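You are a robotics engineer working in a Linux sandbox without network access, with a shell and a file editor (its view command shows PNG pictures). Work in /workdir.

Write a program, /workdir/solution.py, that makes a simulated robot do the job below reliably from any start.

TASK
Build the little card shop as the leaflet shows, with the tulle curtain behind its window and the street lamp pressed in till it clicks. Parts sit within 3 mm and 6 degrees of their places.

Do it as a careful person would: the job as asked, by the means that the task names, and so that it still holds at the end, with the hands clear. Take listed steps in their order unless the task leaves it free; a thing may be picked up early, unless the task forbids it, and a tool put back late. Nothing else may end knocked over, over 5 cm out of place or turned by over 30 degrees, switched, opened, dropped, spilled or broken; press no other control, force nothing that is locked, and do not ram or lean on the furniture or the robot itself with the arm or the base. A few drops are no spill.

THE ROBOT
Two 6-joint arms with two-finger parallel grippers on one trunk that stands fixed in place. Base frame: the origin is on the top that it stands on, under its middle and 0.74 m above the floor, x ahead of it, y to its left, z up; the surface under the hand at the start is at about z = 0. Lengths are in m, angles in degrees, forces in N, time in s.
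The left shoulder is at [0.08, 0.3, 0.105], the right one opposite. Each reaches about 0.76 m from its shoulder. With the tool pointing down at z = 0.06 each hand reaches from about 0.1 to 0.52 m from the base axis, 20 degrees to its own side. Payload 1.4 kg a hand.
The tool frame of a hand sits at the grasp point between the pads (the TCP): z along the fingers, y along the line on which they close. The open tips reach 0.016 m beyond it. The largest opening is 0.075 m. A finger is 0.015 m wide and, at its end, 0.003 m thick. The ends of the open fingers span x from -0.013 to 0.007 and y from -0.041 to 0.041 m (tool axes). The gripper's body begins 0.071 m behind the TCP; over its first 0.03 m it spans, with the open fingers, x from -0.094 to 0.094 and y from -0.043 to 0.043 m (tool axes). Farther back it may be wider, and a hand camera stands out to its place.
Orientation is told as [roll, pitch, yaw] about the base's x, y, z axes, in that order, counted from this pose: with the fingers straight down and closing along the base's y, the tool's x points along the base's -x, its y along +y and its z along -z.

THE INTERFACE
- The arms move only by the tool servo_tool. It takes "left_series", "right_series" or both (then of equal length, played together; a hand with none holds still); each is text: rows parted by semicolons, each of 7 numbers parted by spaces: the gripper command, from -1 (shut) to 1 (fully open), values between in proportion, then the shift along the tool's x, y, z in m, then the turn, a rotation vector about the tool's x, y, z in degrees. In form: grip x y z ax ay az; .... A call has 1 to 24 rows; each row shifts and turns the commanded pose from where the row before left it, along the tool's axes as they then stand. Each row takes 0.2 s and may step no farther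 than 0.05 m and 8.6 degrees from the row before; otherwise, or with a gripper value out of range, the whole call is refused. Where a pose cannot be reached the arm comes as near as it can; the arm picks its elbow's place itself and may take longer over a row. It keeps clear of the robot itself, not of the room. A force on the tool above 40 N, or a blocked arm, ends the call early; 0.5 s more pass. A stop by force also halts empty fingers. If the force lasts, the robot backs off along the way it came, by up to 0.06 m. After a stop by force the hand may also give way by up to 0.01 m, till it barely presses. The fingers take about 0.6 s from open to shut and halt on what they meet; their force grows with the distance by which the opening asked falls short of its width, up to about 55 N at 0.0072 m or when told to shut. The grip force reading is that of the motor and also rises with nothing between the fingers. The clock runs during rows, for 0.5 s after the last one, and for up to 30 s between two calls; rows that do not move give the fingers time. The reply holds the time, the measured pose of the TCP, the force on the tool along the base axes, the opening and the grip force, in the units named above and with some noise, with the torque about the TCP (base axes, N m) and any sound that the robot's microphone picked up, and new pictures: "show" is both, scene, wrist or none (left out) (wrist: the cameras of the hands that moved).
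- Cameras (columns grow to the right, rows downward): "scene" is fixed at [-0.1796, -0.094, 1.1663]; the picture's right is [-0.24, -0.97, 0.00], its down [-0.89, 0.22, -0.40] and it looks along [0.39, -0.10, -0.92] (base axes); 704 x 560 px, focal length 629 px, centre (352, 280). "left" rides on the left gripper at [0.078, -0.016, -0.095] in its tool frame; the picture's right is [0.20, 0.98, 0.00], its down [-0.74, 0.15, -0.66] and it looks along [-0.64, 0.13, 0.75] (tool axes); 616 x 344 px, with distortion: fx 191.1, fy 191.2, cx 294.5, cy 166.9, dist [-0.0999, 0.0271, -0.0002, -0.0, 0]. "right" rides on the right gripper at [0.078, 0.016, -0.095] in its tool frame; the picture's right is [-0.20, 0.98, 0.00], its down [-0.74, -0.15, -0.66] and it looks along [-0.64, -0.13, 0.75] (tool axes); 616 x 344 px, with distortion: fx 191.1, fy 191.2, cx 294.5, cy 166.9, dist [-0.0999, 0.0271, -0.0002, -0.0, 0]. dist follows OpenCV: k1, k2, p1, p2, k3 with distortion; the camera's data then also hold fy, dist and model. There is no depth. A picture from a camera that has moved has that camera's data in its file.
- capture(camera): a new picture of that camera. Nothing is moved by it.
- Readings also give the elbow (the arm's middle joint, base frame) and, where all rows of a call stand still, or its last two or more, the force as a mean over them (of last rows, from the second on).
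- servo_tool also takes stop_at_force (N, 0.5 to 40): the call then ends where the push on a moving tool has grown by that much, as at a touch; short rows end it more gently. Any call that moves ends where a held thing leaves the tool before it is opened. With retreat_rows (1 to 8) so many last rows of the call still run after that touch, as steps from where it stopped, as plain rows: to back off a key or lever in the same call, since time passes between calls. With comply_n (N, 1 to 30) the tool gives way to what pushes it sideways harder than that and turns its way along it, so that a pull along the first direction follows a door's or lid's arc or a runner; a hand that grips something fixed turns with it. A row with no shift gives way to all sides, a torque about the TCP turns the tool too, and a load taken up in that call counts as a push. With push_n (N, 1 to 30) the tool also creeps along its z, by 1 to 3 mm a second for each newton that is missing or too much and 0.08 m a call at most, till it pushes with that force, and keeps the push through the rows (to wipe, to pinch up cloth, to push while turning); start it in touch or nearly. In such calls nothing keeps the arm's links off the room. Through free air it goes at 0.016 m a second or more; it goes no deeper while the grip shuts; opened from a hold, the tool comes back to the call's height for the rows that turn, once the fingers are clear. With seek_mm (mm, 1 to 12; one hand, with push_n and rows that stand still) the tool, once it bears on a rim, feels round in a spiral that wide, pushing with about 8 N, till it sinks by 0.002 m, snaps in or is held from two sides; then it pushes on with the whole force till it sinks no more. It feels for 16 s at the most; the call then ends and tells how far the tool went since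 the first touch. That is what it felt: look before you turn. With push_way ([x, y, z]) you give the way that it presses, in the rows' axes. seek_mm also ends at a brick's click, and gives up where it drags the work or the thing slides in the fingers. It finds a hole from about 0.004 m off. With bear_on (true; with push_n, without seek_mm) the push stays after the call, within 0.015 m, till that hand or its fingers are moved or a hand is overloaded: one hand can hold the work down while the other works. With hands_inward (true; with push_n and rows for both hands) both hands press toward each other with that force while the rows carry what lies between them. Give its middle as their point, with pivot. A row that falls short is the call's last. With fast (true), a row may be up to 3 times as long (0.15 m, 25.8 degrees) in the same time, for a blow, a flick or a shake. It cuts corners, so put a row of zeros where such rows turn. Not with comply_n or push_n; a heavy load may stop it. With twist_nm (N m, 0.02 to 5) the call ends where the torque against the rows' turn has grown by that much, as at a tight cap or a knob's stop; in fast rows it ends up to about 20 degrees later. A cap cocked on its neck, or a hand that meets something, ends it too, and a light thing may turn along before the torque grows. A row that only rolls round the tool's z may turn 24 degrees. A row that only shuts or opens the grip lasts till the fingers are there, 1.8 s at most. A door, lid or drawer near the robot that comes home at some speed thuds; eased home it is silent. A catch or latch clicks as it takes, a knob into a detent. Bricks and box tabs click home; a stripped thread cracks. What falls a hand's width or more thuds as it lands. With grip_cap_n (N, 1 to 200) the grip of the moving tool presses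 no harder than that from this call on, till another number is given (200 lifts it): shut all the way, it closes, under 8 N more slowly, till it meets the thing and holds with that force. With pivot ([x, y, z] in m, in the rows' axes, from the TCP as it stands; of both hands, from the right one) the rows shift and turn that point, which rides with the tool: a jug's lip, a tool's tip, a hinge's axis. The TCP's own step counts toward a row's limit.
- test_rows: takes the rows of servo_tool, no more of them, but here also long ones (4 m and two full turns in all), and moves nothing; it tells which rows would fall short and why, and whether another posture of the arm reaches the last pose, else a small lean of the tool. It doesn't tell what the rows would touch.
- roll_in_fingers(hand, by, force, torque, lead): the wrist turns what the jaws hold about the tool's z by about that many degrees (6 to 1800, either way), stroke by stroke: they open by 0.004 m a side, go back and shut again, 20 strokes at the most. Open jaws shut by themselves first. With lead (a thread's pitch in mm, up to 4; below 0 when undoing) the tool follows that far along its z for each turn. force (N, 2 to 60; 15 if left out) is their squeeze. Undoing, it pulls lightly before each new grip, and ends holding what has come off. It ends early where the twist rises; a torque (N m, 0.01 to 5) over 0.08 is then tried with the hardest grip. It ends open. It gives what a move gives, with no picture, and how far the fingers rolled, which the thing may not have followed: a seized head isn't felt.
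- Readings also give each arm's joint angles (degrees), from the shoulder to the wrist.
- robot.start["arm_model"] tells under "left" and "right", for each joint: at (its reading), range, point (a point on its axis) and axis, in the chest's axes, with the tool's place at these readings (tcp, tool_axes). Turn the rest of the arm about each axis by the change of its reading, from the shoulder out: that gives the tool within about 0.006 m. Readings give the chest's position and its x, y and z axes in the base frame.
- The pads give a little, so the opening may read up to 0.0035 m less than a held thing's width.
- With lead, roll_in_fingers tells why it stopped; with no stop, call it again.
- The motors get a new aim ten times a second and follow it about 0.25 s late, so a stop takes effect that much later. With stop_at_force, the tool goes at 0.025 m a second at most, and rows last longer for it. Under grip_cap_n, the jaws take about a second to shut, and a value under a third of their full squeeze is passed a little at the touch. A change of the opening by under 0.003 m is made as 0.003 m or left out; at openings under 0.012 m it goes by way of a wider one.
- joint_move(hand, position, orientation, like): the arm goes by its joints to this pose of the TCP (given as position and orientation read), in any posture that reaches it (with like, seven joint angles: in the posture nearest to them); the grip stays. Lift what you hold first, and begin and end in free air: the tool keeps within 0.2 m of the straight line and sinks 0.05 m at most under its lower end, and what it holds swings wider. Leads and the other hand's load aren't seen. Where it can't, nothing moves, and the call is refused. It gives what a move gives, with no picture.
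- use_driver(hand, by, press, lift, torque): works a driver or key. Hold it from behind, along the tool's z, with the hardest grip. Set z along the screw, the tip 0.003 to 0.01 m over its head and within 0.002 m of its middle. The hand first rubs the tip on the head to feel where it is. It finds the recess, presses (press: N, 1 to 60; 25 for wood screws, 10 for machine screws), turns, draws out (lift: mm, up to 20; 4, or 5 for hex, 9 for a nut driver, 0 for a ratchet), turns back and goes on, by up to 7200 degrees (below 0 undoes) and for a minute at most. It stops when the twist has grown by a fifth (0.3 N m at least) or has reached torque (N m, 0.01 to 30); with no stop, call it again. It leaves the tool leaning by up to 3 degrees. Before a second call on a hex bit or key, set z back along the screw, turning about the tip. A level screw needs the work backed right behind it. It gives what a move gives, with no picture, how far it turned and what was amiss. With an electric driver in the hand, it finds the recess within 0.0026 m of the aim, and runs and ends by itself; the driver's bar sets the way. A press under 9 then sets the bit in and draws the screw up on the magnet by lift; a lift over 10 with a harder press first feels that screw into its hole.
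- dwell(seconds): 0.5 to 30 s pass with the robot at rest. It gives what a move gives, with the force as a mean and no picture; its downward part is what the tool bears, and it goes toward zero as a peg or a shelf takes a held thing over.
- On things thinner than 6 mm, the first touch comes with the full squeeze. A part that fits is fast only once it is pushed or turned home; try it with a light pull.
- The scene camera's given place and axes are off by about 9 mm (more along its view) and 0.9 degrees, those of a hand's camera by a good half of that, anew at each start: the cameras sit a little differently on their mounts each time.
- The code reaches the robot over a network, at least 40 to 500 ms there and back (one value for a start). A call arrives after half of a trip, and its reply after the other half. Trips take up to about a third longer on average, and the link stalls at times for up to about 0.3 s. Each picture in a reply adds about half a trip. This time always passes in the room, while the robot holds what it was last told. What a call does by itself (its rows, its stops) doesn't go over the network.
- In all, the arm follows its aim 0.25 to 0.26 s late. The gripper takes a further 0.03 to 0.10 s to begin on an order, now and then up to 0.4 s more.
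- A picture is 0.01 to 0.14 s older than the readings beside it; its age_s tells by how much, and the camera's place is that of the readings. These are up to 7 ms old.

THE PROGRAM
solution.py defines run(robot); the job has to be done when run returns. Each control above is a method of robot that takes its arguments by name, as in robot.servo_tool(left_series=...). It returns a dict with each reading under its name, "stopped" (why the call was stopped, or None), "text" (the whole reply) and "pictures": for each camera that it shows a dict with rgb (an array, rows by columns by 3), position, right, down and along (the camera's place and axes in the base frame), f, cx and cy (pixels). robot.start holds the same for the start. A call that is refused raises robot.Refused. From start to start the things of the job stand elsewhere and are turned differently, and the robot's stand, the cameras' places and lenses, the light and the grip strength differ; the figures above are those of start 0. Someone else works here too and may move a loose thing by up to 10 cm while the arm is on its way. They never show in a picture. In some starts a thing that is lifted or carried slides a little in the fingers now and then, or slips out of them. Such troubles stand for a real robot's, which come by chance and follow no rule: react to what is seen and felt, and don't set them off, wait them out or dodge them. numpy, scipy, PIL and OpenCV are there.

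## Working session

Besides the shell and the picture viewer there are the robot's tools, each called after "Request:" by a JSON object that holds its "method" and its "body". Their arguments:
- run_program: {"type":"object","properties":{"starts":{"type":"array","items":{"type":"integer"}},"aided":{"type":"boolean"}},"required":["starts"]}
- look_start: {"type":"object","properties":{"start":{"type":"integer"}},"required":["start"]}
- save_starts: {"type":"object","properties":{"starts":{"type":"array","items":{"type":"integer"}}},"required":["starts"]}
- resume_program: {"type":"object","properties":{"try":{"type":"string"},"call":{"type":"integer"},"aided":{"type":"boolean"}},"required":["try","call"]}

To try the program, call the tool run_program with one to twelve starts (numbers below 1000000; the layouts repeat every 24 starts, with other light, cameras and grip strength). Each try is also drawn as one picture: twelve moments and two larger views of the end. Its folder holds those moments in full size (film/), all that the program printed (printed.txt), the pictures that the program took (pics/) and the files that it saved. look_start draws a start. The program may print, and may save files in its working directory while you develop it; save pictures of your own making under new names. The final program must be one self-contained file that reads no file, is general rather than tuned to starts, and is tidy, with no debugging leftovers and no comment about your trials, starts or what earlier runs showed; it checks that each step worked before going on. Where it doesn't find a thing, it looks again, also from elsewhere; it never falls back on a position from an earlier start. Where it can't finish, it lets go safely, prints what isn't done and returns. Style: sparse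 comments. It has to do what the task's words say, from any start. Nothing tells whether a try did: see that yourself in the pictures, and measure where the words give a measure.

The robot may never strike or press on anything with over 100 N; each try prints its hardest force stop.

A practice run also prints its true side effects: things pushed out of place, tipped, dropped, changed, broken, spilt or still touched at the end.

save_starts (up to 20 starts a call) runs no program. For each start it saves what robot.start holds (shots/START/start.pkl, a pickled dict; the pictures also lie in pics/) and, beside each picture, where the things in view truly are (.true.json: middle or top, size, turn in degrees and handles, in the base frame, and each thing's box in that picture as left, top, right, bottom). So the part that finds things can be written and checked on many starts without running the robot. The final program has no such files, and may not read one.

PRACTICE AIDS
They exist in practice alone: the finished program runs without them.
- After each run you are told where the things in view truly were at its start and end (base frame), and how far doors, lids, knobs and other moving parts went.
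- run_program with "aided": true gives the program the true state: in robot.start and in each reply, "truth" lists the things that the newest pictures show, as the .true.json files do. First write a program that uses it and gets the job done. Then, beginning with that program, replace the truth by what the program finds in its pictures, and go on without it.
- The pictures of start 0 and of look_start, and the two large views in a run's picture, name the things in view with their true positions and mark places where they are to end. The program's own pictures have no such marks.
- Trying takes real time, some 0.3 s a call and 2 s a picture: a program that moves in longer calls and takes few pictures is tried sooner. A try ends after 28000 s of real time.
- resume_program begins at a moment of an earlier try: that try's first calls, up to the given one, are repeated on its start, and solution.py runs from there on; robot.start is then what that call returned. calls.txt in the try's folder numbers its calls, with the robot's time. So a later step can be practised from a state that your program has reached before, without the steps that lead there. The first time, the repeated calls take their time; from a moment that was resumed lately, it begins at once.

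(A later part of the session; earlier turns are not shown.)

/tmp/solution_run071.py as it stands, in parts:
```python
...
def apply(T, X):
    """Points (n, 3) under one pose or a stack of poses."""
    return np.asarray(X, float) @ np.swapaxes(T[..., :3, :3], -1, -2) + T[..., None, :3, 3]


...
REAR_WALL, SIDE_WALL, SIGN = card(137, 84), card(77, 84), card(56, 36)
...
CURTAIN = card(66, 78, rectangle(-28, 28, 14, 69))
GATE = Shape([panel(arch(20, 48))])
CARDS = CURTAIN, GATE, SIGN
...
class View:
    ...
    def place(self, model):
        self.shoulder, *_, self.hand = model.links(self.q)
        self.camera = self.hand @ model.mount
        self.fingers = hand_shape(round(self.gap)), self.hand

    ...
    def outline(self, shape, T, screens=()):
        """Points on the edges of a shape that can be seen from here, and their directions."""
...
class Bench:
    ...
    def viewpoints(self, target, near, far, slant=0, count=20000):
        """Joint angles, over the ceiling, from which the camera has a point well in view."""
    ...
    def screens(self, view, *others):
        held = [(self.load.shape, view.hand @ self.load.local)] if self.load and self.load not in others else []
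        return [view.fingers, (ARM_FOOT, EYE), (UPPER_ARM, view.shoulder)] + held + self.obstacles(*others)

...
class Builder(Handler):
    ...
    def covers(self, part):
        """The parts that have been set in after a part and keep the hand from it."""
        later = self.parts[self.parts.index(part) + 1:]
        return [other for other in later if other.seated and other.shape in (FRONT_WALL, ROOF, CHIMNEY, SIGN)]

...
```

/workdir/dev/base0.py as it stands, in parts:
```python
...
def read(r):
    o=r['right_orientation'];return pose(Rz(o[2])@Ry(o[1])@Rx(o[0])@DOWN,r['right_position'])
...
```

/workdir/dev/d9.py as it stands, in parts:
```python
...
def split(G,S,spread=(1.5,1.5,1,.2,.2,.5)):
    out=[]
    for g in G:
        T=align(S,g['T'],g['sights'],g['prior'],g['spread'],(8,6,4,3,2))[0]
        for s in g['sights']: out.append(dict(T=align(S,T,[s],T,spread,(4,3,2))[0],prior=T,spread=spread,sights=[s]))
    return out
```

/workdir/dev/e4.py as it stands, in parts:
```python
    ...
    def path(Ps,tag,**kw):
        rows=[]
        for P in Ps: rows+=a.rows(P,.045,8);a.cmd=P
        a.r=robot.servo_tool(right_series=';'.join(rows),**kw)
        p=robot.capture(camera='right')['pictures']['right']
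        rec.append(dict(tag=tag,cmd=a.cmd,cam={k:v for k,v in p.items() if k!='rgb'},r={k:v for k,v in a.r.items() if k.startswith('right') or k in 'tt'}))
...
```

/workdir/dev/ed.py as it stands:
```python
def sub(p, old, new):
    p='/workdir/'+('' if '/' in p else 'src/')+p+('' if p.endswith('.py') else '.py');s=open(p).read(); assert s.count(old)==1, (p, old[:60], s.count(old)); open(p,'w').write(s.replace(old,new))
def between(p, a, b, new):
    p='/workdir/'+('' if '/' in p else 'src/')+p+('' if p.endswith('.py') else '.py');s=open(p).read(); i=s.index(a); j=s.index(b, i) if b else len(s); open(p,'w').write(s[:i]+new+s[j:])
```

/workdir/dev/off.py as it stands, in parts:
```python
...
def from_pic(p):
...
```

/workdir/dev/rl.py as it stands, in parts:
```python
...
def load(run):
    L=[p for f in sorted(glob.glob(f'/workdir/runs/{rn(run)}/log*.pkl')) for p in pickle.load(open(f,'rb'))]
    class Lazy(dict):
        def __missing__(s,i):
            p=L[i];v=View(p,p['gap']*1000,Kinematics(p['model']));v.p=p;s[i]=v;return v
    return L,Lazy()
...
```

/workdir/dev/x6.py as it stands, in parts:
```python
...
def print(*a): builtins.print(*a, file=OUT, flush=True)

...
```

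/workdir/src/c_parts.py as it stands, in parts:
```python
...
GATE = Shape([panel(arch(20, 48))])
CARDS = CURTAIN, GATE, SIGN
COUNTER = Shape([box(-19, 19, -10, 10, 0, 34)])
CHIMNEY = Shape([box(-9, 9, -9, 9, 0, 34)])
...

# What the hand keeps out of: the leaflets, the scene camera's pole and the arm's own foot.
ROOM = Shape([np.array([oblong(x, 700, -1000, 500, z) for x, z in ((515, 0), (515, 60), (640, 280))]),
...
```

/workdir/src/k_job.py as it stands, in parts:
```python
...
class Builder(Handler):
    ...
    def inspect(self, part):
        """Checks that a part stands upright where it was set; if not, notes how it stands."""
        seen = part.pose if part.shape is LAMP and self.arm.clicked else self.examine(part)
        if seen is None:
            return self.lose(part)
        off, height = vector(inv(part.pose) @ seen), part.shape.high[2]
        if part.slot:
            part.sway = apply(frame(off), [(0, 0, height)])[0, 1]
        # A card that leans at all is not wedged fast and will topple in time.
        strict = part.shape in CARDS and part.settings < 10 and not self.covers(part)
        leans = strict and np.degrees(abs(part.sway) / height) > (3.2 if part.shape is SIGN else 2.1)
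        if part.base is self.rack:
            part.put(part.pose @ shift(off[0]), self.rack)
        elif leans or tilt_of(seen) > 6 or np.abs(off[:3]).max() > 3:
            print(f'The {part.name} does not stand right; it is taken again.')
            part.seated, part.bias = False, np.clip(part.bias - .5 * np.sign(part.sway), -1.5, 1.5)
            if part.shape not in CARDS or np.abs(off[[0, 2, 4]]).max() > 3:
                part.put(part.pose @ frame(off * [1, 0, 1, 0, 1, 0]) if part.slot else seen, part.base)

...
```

View /tmp/o.png

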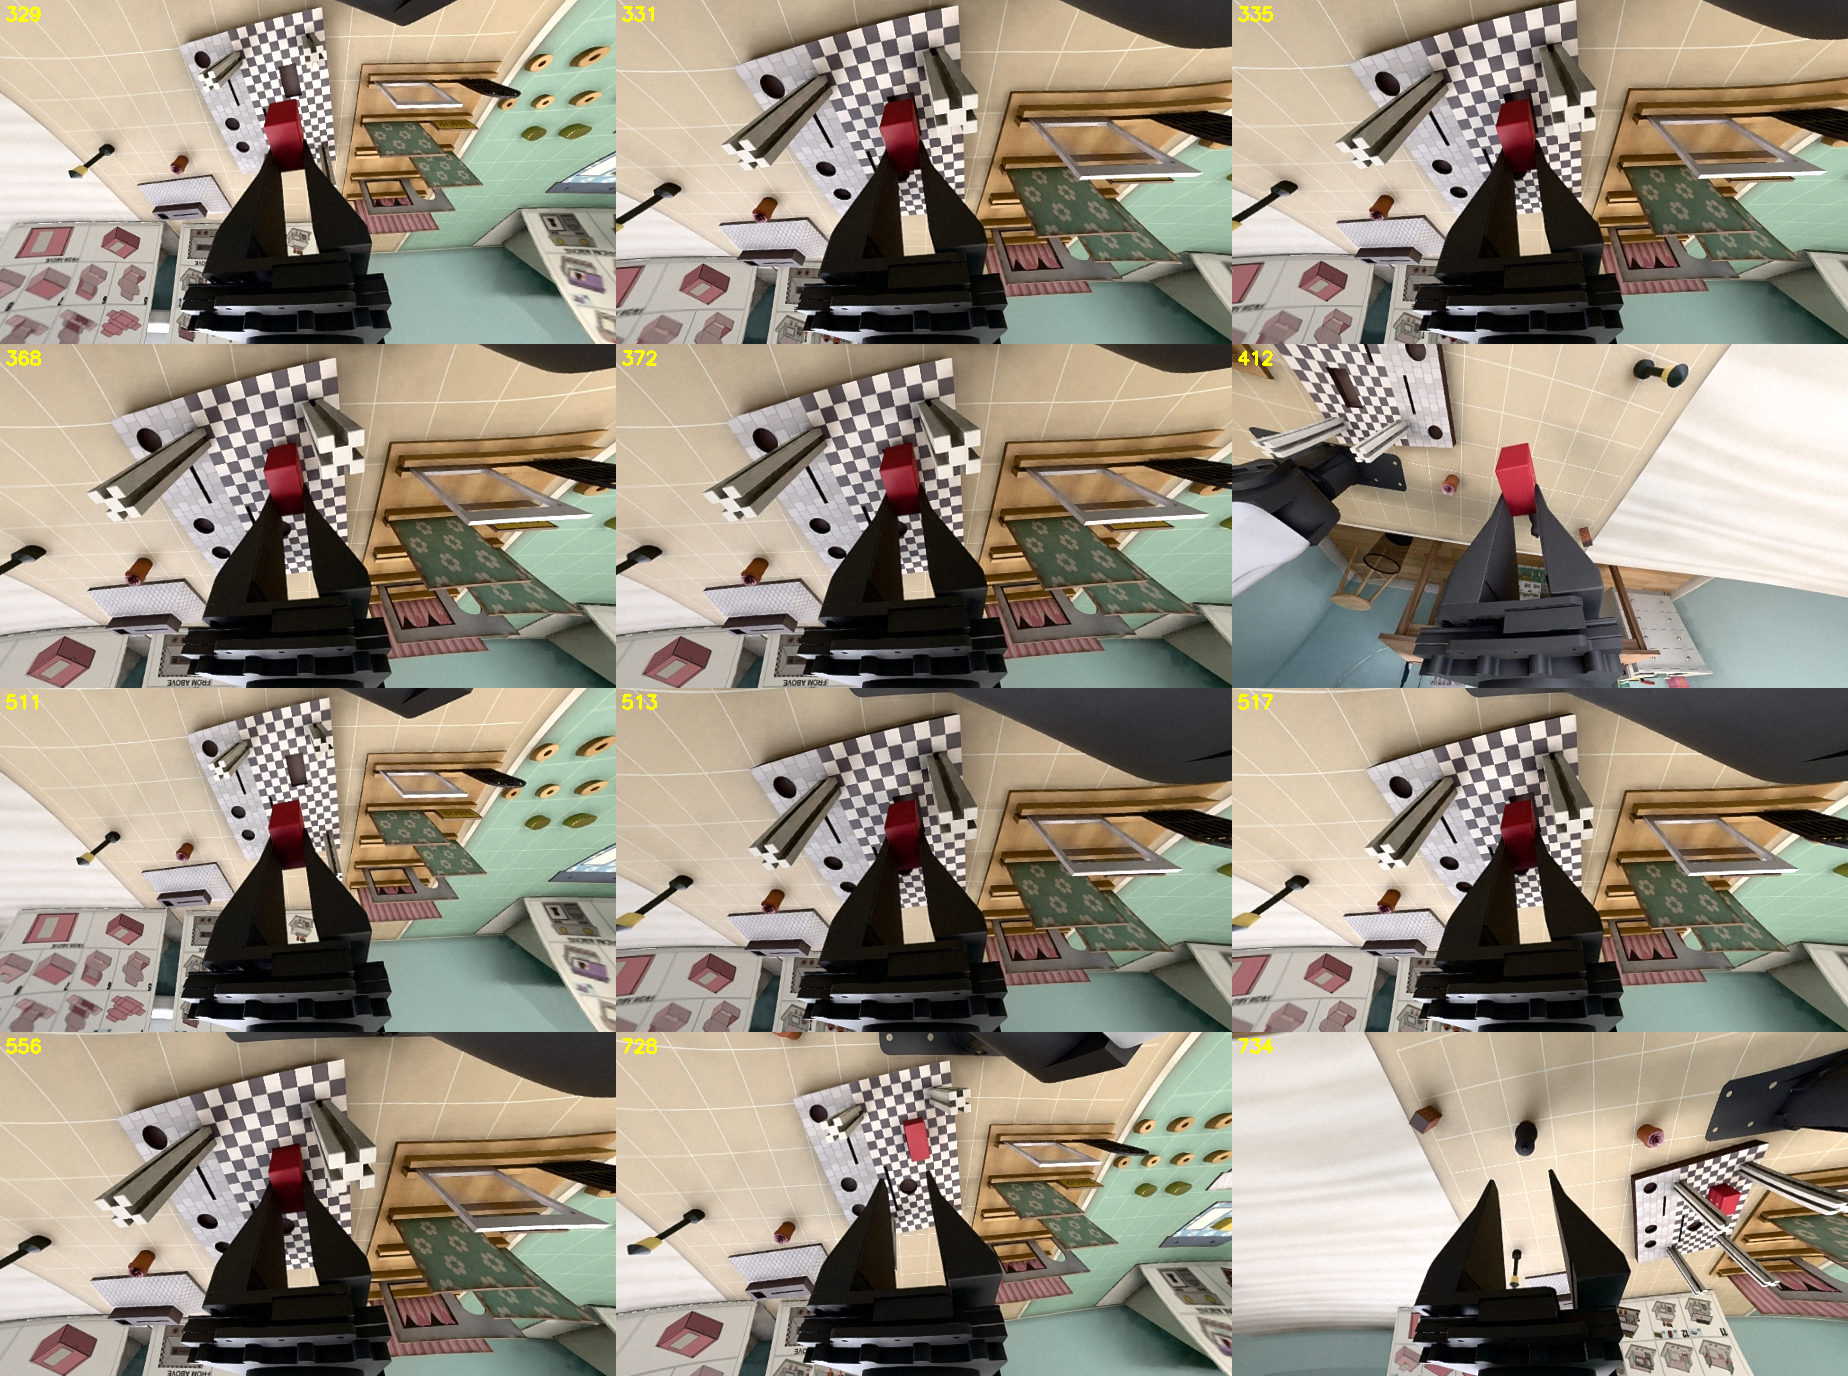

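```bash
cd /workdir && python - <<'E'
import sys; sys.path.insert(0,'dev')
from ed import sub
sub('c_parts',"CARDS = CURTAIN, GATE, SIGN\n","")
sub('c_parts',"# What the hand keeps out of","# The cards that stand free in a slot, and the most that each seems to lean when it is wedged fast.\nCARDS = {CURTAIN: 1.5, GATE: 2.1, SIGN: 3.2}\n\n# What the hand keeps out of")
sub('k_job',"""        strict = part.shape in CARDS and part.settings < 10 and not self.covers(part)
        leans = strict and np.degrees(abs(part.sway) / height) > (3.2 if part.shape is SIGN else 2.1)
""","""        strict = part.settings < 12 and not self.covers(part)
        leans = part.shape in CARDS and np.degrees(abs(part.sway) / height) > (CARDS[part.shape] if strict else 4)
""")
E
cat > dev/tmp/j2.py <<'E'
import sys,re;sys.path.insert(0,'/workdir/dev')
from off import *
for d in sorted(glob.glob('/workdir/runs/072_*'))+sorted(glob.glob('/workdir/runs/068_*')):
    run=d.split('/')[-1];L,V=load(run);txt=open(d+'/dev.txt').read()
    i=int(re.findall(r'examine curtain.*pic (\d+)',txt)[-1])-1
    b=from_pic(L[i]);out=[]
    for n in('curtain','gate'):
        p=b.by[n]
        for h in (p.shape.high[2]+2,p.shape.high[2]*.75):
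            q=b.viewpoints(apply(p.pose,[(0,0,h)])[0],150,240)
            vis=[]
            for x in q[:40]:
                v=V[i];v.q=x;v.place(b.arm.model);vis.append(len(v.outline(p.shape,p.pose,b.screens(v,p))[0]))
            out.append('%s %d vis %s'%(n,len(q),np.percentile(vis or [0],[10,50]).round()))
    print(run,' | '.join(out))
E
python dev/tmp/j2.py
```

```text
072_start135 curtain 376 vis [130. 252.] | curtain 356 vis [139. 254.] | gate 385 vis [ 32. 130.] | gate 370 vis [106. 164.]
072_start138 curtain 374 vis [  0. 128.] | curtain 348 vis [135. 252.] | gate 364 vis [132. 164.] | gate 351 vis [134. 168.]
072_start139 curtain 377 vis [  0. 135.] | curtain 357 vis [138. 252.] | gate 360 vis [139. 168.] | gate 359 vis [113. 153.]
072_start143 curtain 367 vis [  0. 127.] | curtain 365 vis [121. 244.] | gate 375 vis [144. 168.] | gate 361 vis [118. 168.]
072_start144 curtain 380 vis [167. 251.] | curtain 360 vis [139. 240.] | gate 380 vis [ 0. 64.] | gate 385 vis [ 95. 164.]
072_start145 curtain 375 vis [ 86. 252.] | curtain 352 vis [164. 255.] | gate 385 vis [ 26. 144.] | gate 370 vis [ 81. 152.]
072_start146 curtain 372 vis [ 36. 139.] | curtain 363 vis [127. 252.] | gate 359 vis [117. 164.] | gate 350 vis [133. 168.]
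072_start147 curtain 367 vis [34. 79.] | curtain 358 vis [116. 182.] | gate 372 vis [129. 168.] | gate 360 vis [147. 164.]
068_start120 curtain 373 vis [141. 242.] | curtain 362 vis [128. 245.] | gate 377 vis [  7. 118.] | gate 375 vis [ 87. 164.]
068_start121 curtain 373 vis [ 85. 252.] | curtain 356 vis [165. 258.] | gate 383 vis [ 13. 133.] | gate 370 vis [ 82. 152.]
068_start122 curtain 374 vis [  0. 138.] | curtain 343 vis [139. 252.] | gate 340 vis [116. 164.] | gate 330 vis [122. 164.]
068_start123 curtain 383 vis [34. 98.] | curtain 364 vis [114. 178.] | gate 371 vis [135. 168.] | gate 372 vis [132. 164.]
068_start124 curtain 372 vis [ 72. 210.] | curtain 357 vis [118. 192.] | gate 379 vis [ 69. 166.] | gate 357 vis [ 90. 164.]
068_start125 curtain 367 vis [  0. 160.] | curtain 344 vis [140. 251.] | gate 341 vis [116. 164.] | gate 319 vis [141. 166.]
068_start142 curtain 380 vis [ 79. 248.] | curtain 363 vis [148. 257.] | gate 379 vis [118. 164.] | gate 373 vis [117. 160.]
068_start166 curtain 378 vis [ 76. 248.] | curtain 358 vis [149. 254.] | gate 374 vis [117. 164.] | gate 365 vis [120. 162.]
```

```bash
cd /workdir && grep -n "def examine" -A32 src/i_bench.py && grep -n "CARDS" src/*.py && cat mk.sh
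```

```text
323:    def examine(self, part):
324-        """Looks at a part that has been set in; gives its pose as seen, or None if it does not show there."""
325-        top, views = apply(part.pose, [(0, 0, part.shape.high[2] + 2)])[0], []
326-        host = self.rack if part.base is self.rack else self.plinth
327-        if np.linalg.norm((self.arm.pose[:3, 3] - top)[:2]) < 60:
328-            views.append(self.arm.look())
329-        if part.shape in CARDS or host is self.rack or not views:
330-            views += self.circle_round(top, 2, 150, 240)
331-        T, support = self.stance(part, views)
332-        if support < .43 or tilt_of(T) > 1.8 or np.abs(T - part.pose)[:3, 3].max() > 1.8:
333-            views += self.circle_round(top, 4, 150, 240)
334-            self.track(host, views)
335-            T, support = self.stance(part, views)
336-        self.seen = support, vector(inv(part.pose) @ T), len(views)  # dev
337-        colours = [likeness(views, apply(T, [point]), colour)[0] for point, colour in PAINT.get(part.shape, [])]
338-        return T if support + .2 * np.mean(colours or [.5]) > .38 else None
src/c_parts.py:48:CARDS = {CURTAIN: 1.5, GATE: 2.1, SIGN: 3.2}
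src/i_bench.py:309:        if part.shape in CARDS and not racked:
src/i_bench.py:312:        sights, lean = self.sights(views, part), 12 * (racked or part.shape in CARDS)
src/i_bench.py:329:        if part.shape in CARDS or host is self.rack or not views:
src/j_build.py:267:        if part.shape in CARDS and site.host is not self.rack:
src/k_job.py:142:        if part.shape in CARDS and not away and np.abs(here.pose - part.pose).max() < .1:
src/k_job.py:165:        leans = part.shape in CARDS and np.degrees(abs(part.sway) / height) > (CARDS[part.shape] if strict else 4)
src/k_job.py:171:            if part.shape not in CARDS or np.abs(off[[0, 2, 4]]).max() > 3:
src/k_job.py:221:            self.unchecked, self.shaken = [card for card in self.parts if card.seated and card.shape in CARDS], False
#!/bin/bash
cd /workdir
if [ $# = 0 ]; then cat src/[a-y]_*.py | grep -v '# dev$' > solution.py; else cat src/[a-y]_*.py "$@" > solution.py; fi
python -c "import solution" && wc -l solution.py
```

```bash
cd /workdir && cat dev/ed.py && sed -n 270,345p src/i_bench.py && sed -n 120,260p src/k_job.py
```

```text
def sub(p, old, new):
    p='/workdir/'+('' if '/' in p else 'src/')+p+('' if p.endswith('.py') else '.py');s=open(p).read(); assert s.count(old)==1, (p, old[:60], s.count(old)); open(p,'w').write(s.replace(old,new))
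def between(p, a, b, new):
    p='/workdir/'+('' if '/' in p else 'src/')+p+('' if p.endswith('.py') else '.py');s=open(p).read(); i=s.index(a); j=s.index(b, i) if b else len(s); open(p,'w').write(s[:i]+new+s[j:])
            if thing is self.plinth and any(self.track_plinth(view) for view in views[::-1]):
                return
            if self.search(thing, views, near) and self.confirm(thing):
                return
        raise Trouble(f'the {thing.name} is nowhere to be seen')

    def read_plinth(self, view):
        """The plinth's pose from its floor, or None where that does not show."""
        view.board = read_floor(view, self.screens(view, self.plinth), self.plinth.pose)
        if view.board:
            T, cov = view.camera @ view.board[0], view.board[1]
            off = vector(inv(T) @ level(T, 0))[2:5]
            return T @ frame(cov[:, 2:5] @ np.linalg.solve(cov[2:5, 2:5] + np.diag([.5, .15, .15]) ** 2, off))

    def track_plinth(self, view):
        """Renews the plinth's pose from its floor, its outline or its walls; tells whether it was seen."""
        known, T, support = self.plinth.pose, self.read_plinth(view), 1
        if T is None or np.linalg.norm((T - known)[:3, 3]) > 5:
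            fits = [align(PLINTH, U, self.sights([view], self.plinth), level(U, 0), (1, 1, .2, .05, .05, .4))
                    for U in (known, T) if U is not None]
            T, support = max(fits, key=lambda f: f[1])
            view.dbg = support  # dev
        if support > .47:
            self.plinth.put(T)
        return support > .47 or self.match(self.plinth, known, [view], 1.5, 0)[1] > .39

    def track(self, host, views):
        """Renews the pose of what a part stands in or goes into."""
        known = self.plinth.pose
        if host is self.plinth:
            seen = self.track_plinth(views[-1]) and np.abs(self.plinth.pose - known).max() < 20
        else:
            seen = host is None or self.locate(host, views, *(1.5, 0) if host is self.rack else (3, 2.5))
        if not seen:
            raise Astray(host.base or host)

    def stance(self, part, views):
        """The pose in which a part that has been set in shows in pictures, and the support for it."""
        racked = part.base is self.rack
        if part.shape in CARDS and not racked:
            # Wedging a card turns what it stands in.
            self.locate(part.base, views, *(1.5, 1) if part.base is self.plinth else (3, 2.5))
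        sights, lean = self.sights(views, part), 12 * (racked or part.shape in CARDS)
        ranges = span(15 if racked else 1.5, 1.5), span(1.5, 1.5), 0, span(lean, 1), 0, 0
        T, support = fit(part.shape, part.pose, sights, ranges, (1 + 8 * racked, 1, .5, lean / 2 + .7, .7, 1), 1., shift(z=4))
        fits = [(T, support)]
        for side in (-1, 1) if lean and not racked else ():
            poses = part.pose @ jams(part.shape, side)
            T = poses[score_poses(part.shape, part.pose, poses, sights, 1.).argmax()]
            T, support = align(part.shape, T, sights, T, (1, .5, .3, 1, .3, .5))
            fits.append((T, support - .05))
        return max(fits, key=lambda f: f[1])

    def examine(self, part):
        """Looks at a part that has been set in; gives its pose as seen, or None if it does not show there."""
        top, views = apply(part.pose, [(0, 0, part.shape.high[2] + 2)])[0], []
        host = self.rack if part.base is self.rack else self.plinth
        if np.linalg.norm((self.arm.pose[:3, 3] - top)[:2]) < 60:
            views.append(self.arm.look())
        if part.shape in CARDS or host is self.rack or not views:
            views += self.circle_round(top, 2, 150, 240)
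        T, support = self.stance(part, views)
        if support < .43 or tilt_of(T) > 1.8 or np.abs(T - part.pose)[:3, 3].max() > 1.8:
            views += self.circle_round(top, 4, 150, 240)
            self.track(host, views)
            T, support = self.stance(part, views)
        self.seen = support, vector(inv(part.pose) @ T), len(views)  # dev
        colours = [likeness(views, apply(T, [point]), colour)[0] for point, colour in PAINT.get(part.shape, [])]
        return T if support + .2 * np.mean(colours or [.5]) > .38 else None
    def refuge(self, *preferred):
        """The best place for the part in the hand, as it is held: a preferred site or else a station."""
        part, grasp = self.load, inv(self.load.local)
        stations = [site.turned(angle) for site in self.stations(part) if not fallen(site.local)
                    for angle in np.arange(0, 360, 360 / part.turns)]
        for sites in (preferred, stations):
            costs = [site_cost(self.arm.model, self.obstacles(), part, site.pose, grasp[None], site.depth + 4, 11)[0]
                     for site in sites]
            for k in np.argsort(costs + self.random.uniform(0, 1, len(costs))):
                if np.isfinite(costs[k]) and not self.hindrance(part, sites[k].pose, sites[k].depth, grasp, 0):
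                    return sites[k]
        return self.site

    def fetch(self, part, away=False):
        """Picks a part up; a card that only leans in its place is set upright there."""
        grasp, self.site = self.plan(part, away)
        if part.shape is ROOF and self.site.host:
            over = shift(z=30) @ self.site.pose
            self.travel(self.way_down(over @ grasp, over[:3, 3])[0])
            self.track(self.plinth, [self.arm.look()])
        depth, self.grasp = part.depth, grasp
        here = part.home.turned(yaw_of(inv(part.home.pose) @ part.pose))
        if part.shape in CARDS and not away and np.abs(here.pose - part.pose).max() < .1:
            self.site = here
            self.close_on(part, grasp, self.straddle)
            self.settle()
        else:
            self.close_on(part, grasp, self.reach_for)
            self.lift(depth)

    def covers(self, part):
        """The parts that have been set in after a part and keep the hand from it."""
        later = self.parts[self.parts.index(part) + 1:]
        return [other for other in later if other.seated and other.shape in (FRONT_WALL, ROOF, CHIMNEY, SIGN)]

    def inspect(self, part):
        """Checks that a part stands upright where it was set; if not, notes how it stands."""
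        seen = part.pose if part.shape is LAMP and self.arm.clicked else self.examine(part)
        if seen is None:
            return self.lose(part)
        off, height = vector(inv(part.pose) @ seen), part.shape.high[2]
        if part.slot:
            part.sway = apply(frame(off), [(0, 0, height)])[0, 1]
        # A card that leans at all is not wedged fast and will topple in time.
        strict = part.settings < 12 and not self.covers(part)
        leans = part.shape in CARDS and np.degrees(abs(part.sway) / height) > (CARDS[part.shape] if strict else 4)
        if part.base is self.rack:
            part.put(part.pose @ shift(off[0]), self.rack)
        elif leans or tilt_of(seen) > 6 or np.abs(off[:3]).max() > 3:
            print(f'The {part.name} does not stand right; it is taken again.')
            part.seated, part.bias = False, np.clip(part.bias - .5 * np.sign(part.sway), -1.5, 1.5)
            if part.shape not in CARDS or np.abs(off[[0, 2, 4]]).max() > 3:
                part.put(part.pose @ frame(off * [1, 0, 1, 0, 1, 0]) if part.slot else seen, part.base)

    def lose(self, part):
        part.put(level(part.pose, 0))
        part.seated, part.dropped = False, True
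        self.missing.append(part)

    def slipped(self, part):
        """A part that slips out right over its slot or socket has most likely fallen into it."""
        self.load = None
        for site in (self.site, self.origin):
            if site.host and np.linalg.norm((part.pose - site.pose)[:2, 3]) < 12:
                part.base, part.local = site.host, site.local
                part.seated = site is self.site and site.host is part.home.host and part.shape is not POT
                return self.unchecked.append(part)
        self.lose(part)

    def recover(self, trouble):
        """Gets the hand clear after trouble, and looks for what has gone astray."""
        arm, part = self.arm, self.load
        self.shaken = True
        arm.ease()
        if part and arm.gap < self.grip / 2:
            self.slipped(part)
        if not self.load and arm.opening == 0:
            arm.fingers(arm.gap + 11)
        if self.load and np.linalg.norm(self.offset()[:2]) < 12 and self.offset()[2] < self.site.depth:
            self.lower(self.site.depth + 6)
        self.rise()
        self.look_for_missing()
        if self.load:
            self.site = self.refuge(self.site) if isinstance(trouble, Astray) else self.refuge()

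    def look_for_missing(self):
        while self.missing:
            self.find(self.missing[-1])
            self.roomy &= self.missing[-1] is not self.plinth
            self.missing = [thing for thing in self.missing if thing is not self.missing[-1]]

    def advance(self, part):
        """Takes the next step with a part."""
        if self.missing:
            self.look_for_missing()
        elif self.load:
            self.set_in()
        elif self.unchecked:
            self.inspect(part)
            self.unchecked.remove(part)
        elif self.shaken and part.shape in (FRONT_WALL, ROOF):
            self.unchecked, self.shaken = [card for card in self.parts if card.seated and card.shape in CARDS], False
        elif not self.roomy and not any(other.seated and other.slot for other in self.parts):
            self.roomy = True
            self.make_room()
        elif self.covers(part):
            self.fetch(self.covers(part)[-1], away=True)
        else:
            self.fetch(part)

    def due(self):
        """The part to be worked on next, or None when all is done."""
        for part in self.parts:
            part.seated &= part.shape is not LAMP or self.arm.clicked
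        return next(filter(None, [self.load, *self.unchecked, *(part for part in self.parts if not part.seated)]), None)

    def work(self, due):
        """Works on the parts that due() names, and deals with trouble a few times for each."""
        troubles, pending = [], None
        for _ in range(250):
            part = due()
            if not part:
                return
            try:
                if pending:
                    self.recover(pending)
                    pending = None
                else:
                    self.grasp = self.grasp if self.load else None
                    self.advance(part)
            except Trouble as trouble:
                print(f'Trouble with the {part.name}: {trouble}.')
                troubles, pending = troubles + [part], trouble
                if isinstance(trouble, Astray):
                    self.missing.append(trouble.thing)
                if self.grasp is not None:
                    part.failures.append(self.grasp)
                if troubles.count(part) > 9:
                    break
        raise Trouble(f'the {part.name} could not be set in')
```

```bash
cd /workdir && python - <<'E'
from dev.ed import *
sub('i_bench',"""        top, views = apply(part.pose, [(0, 0, part.shape.high[2] + 2)])[0], []
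""","""        height = .75 * part.shape.high[2] if part.shape in CARDS else part.shape.high[2] + 2
        top, views = apply(part.pose, [(0, 0, height)])[0], []
""")
E
grep -n "def circle_round" -A32 src/*.py; ./mk.sh dev/hook.py dev/x6.py; cat dev/x6.py; cat dev/sum.py
```

```text
src/i_bench.py:114:    def circle_round(self, target, count, near=170, far=300):
src/i_bench.py-115-        """Takes pictures of a point from different sides."""
src/i_bench.py-116-        for extra, slant in ((0, 0), (100, 0), (200, 30)):
src/i_bench.py-117-            q = self.viewpoints(target, near, far + extra, slant)
src/i_bench.py-118-            if len(q) > 20:
src/i_bench.py-119-                break
src/i_bench.py-120-        return self.tour(spread_out(q[np.abs(q - self.arm.q).max(1).argsort()] if len(q) else self.arm.q[None], count))
src/i_bench.py-121-
src/i_bench.py-122-    def sweep(self):
src/i_bench.py-123-        """Pictures of the whole work place."""
src/i_bench.py-124-        rounds = [(r, a) for r, way in ((440, 1), (190, -1)) for a in [25, -8, -40, -72, -105][::way]]
src/i_bench.py-125-        return self.watch([apply(shift(*BASE) @ turn('z', a), [(r, 0, 0)])[0] for r, a in rounds], 280, 340)
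src/i_bench.py-126-
src/i_bench.py-127-    def screens(self, view, *others):
src/i_bench.py-128-        held = [(self.load.shape, view.hand @ self.load.local)] if self.load and self.load not in others else []
src/i_bench.py-129-        return [view.fingers, (ARM_FOOT, EYE), (UPPER_ARM, view.shoulder)] + held + self.obstacles(*others)
src/i_bench.py-130-
src/i_bench.py-131-    def sights(self, views, *others):
src/i_bench.py-132-        return [(view, EYE, self.screens(view, *others)) for view in views]
src/i_bench.py-133-
src/i_bench.py-134-    def floors(self, views):
src/i_bench.py-135-        """Those of the pictures in which the plinth's floor can be read."""
src/i_bench.py-136-        for view in views:
src/i_bench.py-137-            view.board = read_floor(view, [view.fingers])
src/i_bench.py-138-        return [view for view in views if view.board]
src/i_bench.py-139-
src/i_bench.py-140-    def calibrate(self, floors):
src/i_bench.py-141-        """Looks at the plinth from all round and fits the arm to that; gives the pictures."""
src/i_bench.py-142-        for _ in range(4):
src/i_bench.py-143-            self.plinth.put(level(floors[-1].camera @ floors[-1].board[0], 0))
src/i_bench.py-144-            views = self.circle_round(apply(self.plinth.pose, [(0, 25, FLOOR)])[0], 9)
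src/i_bench.py-145-            fresh = self.floors(views)
src/i_bench.py-146-            for used in (floors + fresh, fresh) if len(fresh) > 5 else ():
2317 solution.py

import builtins
def print(*a): builtins.print(*a, file=OUT, flush=True)

def wrap_print(name, show, cls=Builder, before=False):
    f = getattr(cls, name)
    def g(self, *a, **k):
        if before: show(self, *a)
        r = f(self, *a, **k)
        if not before: show(self, *a)
        return r
    setattr(cls, name, g)
def rel(b): return vector(inv(b.site.pose) @ (b.load.pose if b.load else b.arm.pose))
def F(b): return b.arm.reply['right_ft_force']
def truth_of(b, part):
    if not TRUTH or 'shop plinth' not in TRUTH or part.base is b.rack: return ''
    want = inv(b.plinth.pose) @ part.home.pose; want[2, 3] -= 2.5 * (part.home.host is not b.plinth); t = true_in_plinth(part.name, want)
    return 'TRUE %s tilt %s' % (t[0] - vector(want)[[0, 1, 2, 5]], t[1]) if len(t) else ''
def show_load(b, v):
    d = getattr(b.imprint, 'dbg', None); b.imprint.dbg = None
    if d and d[1] > d[0] + .04: print('   load', len(LOG) - 1, '%.2f %.2f' % d[:2], d[2], 'SLID' if d[1] >= d[0] + .1 else '')
wrap_print('lower', lambda b, h: print('   lower %.0f' % h, rel(b), 'F', F(b)))
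wrap_print('wedge', lambda b: print('   wedge', rel(b), 'F', F(b)))
wrap_print('straddle', lambda b, p, g: print('   straddle', vector(inv(p.pose @ g) @ b.arm.pose), p.bias))
wrap_print('check_load', show_load)
wrap_print('track_plinth', lambda b, v: print('   plinth', vector(b.plinth.pose)[[0, 1, 2, 5]], np.array(v.dbg).round(2)))
wrap_print('locate', lambda b, t, *a: print('   locate', t.name, len(LOG) - 1, '%.2f' % b.support, vector(t.pose)[[0, 1, 2, 5]]))
wrap_print('search', lambda b, t, *a: print('   search', t.name, '%.2f %.2f' % b.found, '' if t.local is None else 'tilt %.0f' % tilt_of(t.pose)))
wrap_print('press', lambda a, p, f: print('   press', f, rel(B[0]), 'F', F(B[0])), Arm)
wrap_print('close_on', lambda b, p, g, r: print('==', p.name, 'cost %.1f' % b.cost, 'tilt %.0f' % np.degrees(np.arcsin(g[2, 0])), g[:3, 3], 'to', np.round(b.site.mouth), 'pic', len(LOG), 'call', COUNT[0]), before=True)
wrap_print('lift', lambda b, d: print('   gap %.1f force %.0f' % (b.arm.gap, b.arm.reply['right_grip_force']), 'call', snapshot(b)))
wrap_print('take', lambda b, p, g: print('   take', vector(b.shown @ g), vector(p.local @ g)))
wrap_print('examine', lambda b, p: print(' examine', p.name, '%.2f' % b.seen[0], b.seen[1].round(1), truth_of(b, p), 'pic', len(LOG), np.round(b.seen[2], 2)))
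wrap_print('click_in', lambda b, l: (b.arm.look(), print(' clicked', truth_of(b, l))))
wrap_print('advance', lambda b, p: (TAG.__setitem__(0, p.name), snapshot(b)), before=True)
wrap_print('recover', lambda b, t: print(' recover', COUNT[0], len(LOG)), before=True)
wrap_print('survey', lambda b: TAG.__setitem__(0, 'survey'), before=True)
_init = Builder.__init__
def _init2(self, robot):
    _init(self, robot); B[0] = self
    if RESUME: restore(self, RESUME); self.survey = lambda: None
Builder.__init__ = _init2
_run = run


def run(robot):
    global OUT; OUT = open('dev.txt', 'w')
    try:
        _run(Spy(robot)); B[0].arm.look(); import resource; print('t', B[0].arm.reply['t'], 'MB', resource.getrusage(0).ru_maxrss // 1024, 'cpu %.0f' % time.process_time())
    except Exception:
        import traceback; print('CRASH', traceback.format_exc())
    finally:
        save(); OUT.close()
import sys,glob,re
for f in sorted(glob.glob('/workdir/runs/%03d_*start*/dev.txt'%int(sys.argv[1]))):
    if len(sys.argv)>2 and f.split('start')[1].split('/')[0] not in sys.argv[2:]: continue
    t=open(f).read();out=[];last=None;name=''
    for l in t.split('\n'):
        if l.startswith('=='): name=l[3:].split(' cost')[0];tries=0;cur=len(out);out.append('')
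        if re.match(r'   lower (-2|75|-4|2) ',l) and name:
            tries+=1
            if tries>2: out[cur]='%s x%d'%(name,tries)
        if 'SLID' in l: out.append('slid '+name+re.sub(' +',' ',l[l.index('['):-5]))
        if '!! call' in l and 'snap' not in l and 'left the' not in l and 'stopped' not in l: out.append('!'+re.sub(r'.*\(row \d+: |.*\[','',l)[:22])
        m=re.match(r' (examine|clicked) ?(.*?) ?([\d.]+ \[.*?\])? ?TRUE \[(.*?)\] tilt (\d+)',l)
        if m:
            v=[float(x) for x in m[4].split()]
            if max(map(abs,v[:2]))>2.4 or abs(v[2])>1.6 or int(m[5])>3: out.append('BAD %s %s t%s'%(m[2] or 'lamp',[round(x) for x in v[:3]],m[5]))
        if l and not l.startswith((' ','==')): out.append(l.replace('Trouble with the ','T:').replace(' does not stand right; it is taken again.',' redo')[:90]);last=l
    o2=[]
    for o in out:
        if o and (not o2 or o2[-1]!=o): o2.append(o)
    print(f.split('/')[3][4:],' | '.join(o2))
```

```bash
cd /workdir && sed -n 60,121p src/i_bench.py
```

```text
        self.arm.go(self.space().route(self.arm.q, q, self.ceiling()))

    def joints(self, hand, pivot):
        q, _ = within_reach(self.arm.model, hand, pivot, 12)
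        if np.isnan(q).any():
            raise NoWay('out of reach')
        return q

    def way_down(self, hand, pivot):
        """Joint angles from over the ceiling down to a pose of the hand."""
        return self.space().column(self.joints(hand, pivot), self.ceiling())[::-1]

    def viewpoints(self, target, near, far, slant=0, count=20000):
        """Joint angles, over the ceiling, from which the camera has a point well in view."""
        model, space, draw = self.arm.model, self.space(), lambda a, b: self.random.uniform(a, b, count)
        lean, wide = (20 + slant / 2, 1.2) if self.load else (40 + slant, .7 + slant / 60)
        cameras = turn('z', draw(-180, 180)) @ turn('x', draw(-lean, lean)) @ turn('y', draw(-lean, lean)) @ DOWN @ MOUNT
        sight = unit(np.c_[draw(-wide, wide), draw(-.5, -.2), np.ones(count)])
        sight *= draw(near, far)[:, None]
        rays = (cameras[:, :3, :3] @ sight[..., None])[..., 0]
        cameras[:, :3, 3] = target - rays
        hands = cameras @ inv(model.mount)
        k = (unit(rays)[:, 2] < slant / 100 - .6) & (from_base(hands) > 150) & (from_base(hands @ inv(WRIST_TO_TCP)) > 115)
        if self.load:
            mount = inv(self.load.local) @ model.mount
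            k &= ~self.load.shape.hides(mount[:3, 3], apply(mount, sight), 25)
        seen = k.copy()
        for shape, T in self.obstacles():
            spot = apply(inv(T), [target])
            if shape.distance(spot)[0] > 1:
                seen[seen] = ~shape.hides(spot[0], apply(inv(T), cameras[seen, :3, 3]), 0)
        q = model.joints(hands[seen if seen.sum() > k.sum() / 10 else k])
        q = q[(model.room(q) > 3) & (q[:, 0] < 50) & (q[:, 2] > 30)][:2000]
        q = q[space.height(model.pose(q)) > self.ceiling() + 8][:400]
        return q[space.clearance(q) > 25] if len(q) else q

    def tour(self, stops):
        """Takes a picture at each of the joint angles, the nearest first."""
        views = []
        while stops:
            with contextlib.suppress(NoWay):
                self.travel(stops.pop(np.abs(stops - self.arm.q).max(1).argmin()))
            views.append(self.arm.look())
        return views

    def watch(self, targets, near, far):
        """Takes a picture of each of the points, from a place that is not far to go to."""
        views = []
        for target in targets:
            q = self.viewpoints(target, near, far)
            if len(q):
                views += self.tour([q[np.abs(q - self.arm.q).max(1).argsort()[len(q) // 20]]])
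        return views

    def circle_round(self, target, count, near=170, far=300):
        """Takes pictures of a point from different sides."""
        for extra, slant in ((0, 0), (100, 0), (200, 30)):
            q = self.viewpoints(target, near, far + extra, slant)
            if len(q) > 20:
                break
        return self.tour(spread_out(q[np.abs(q - self.arm.q).max(1).argsort()] if len(q) else self.arm.q[None], count))
```

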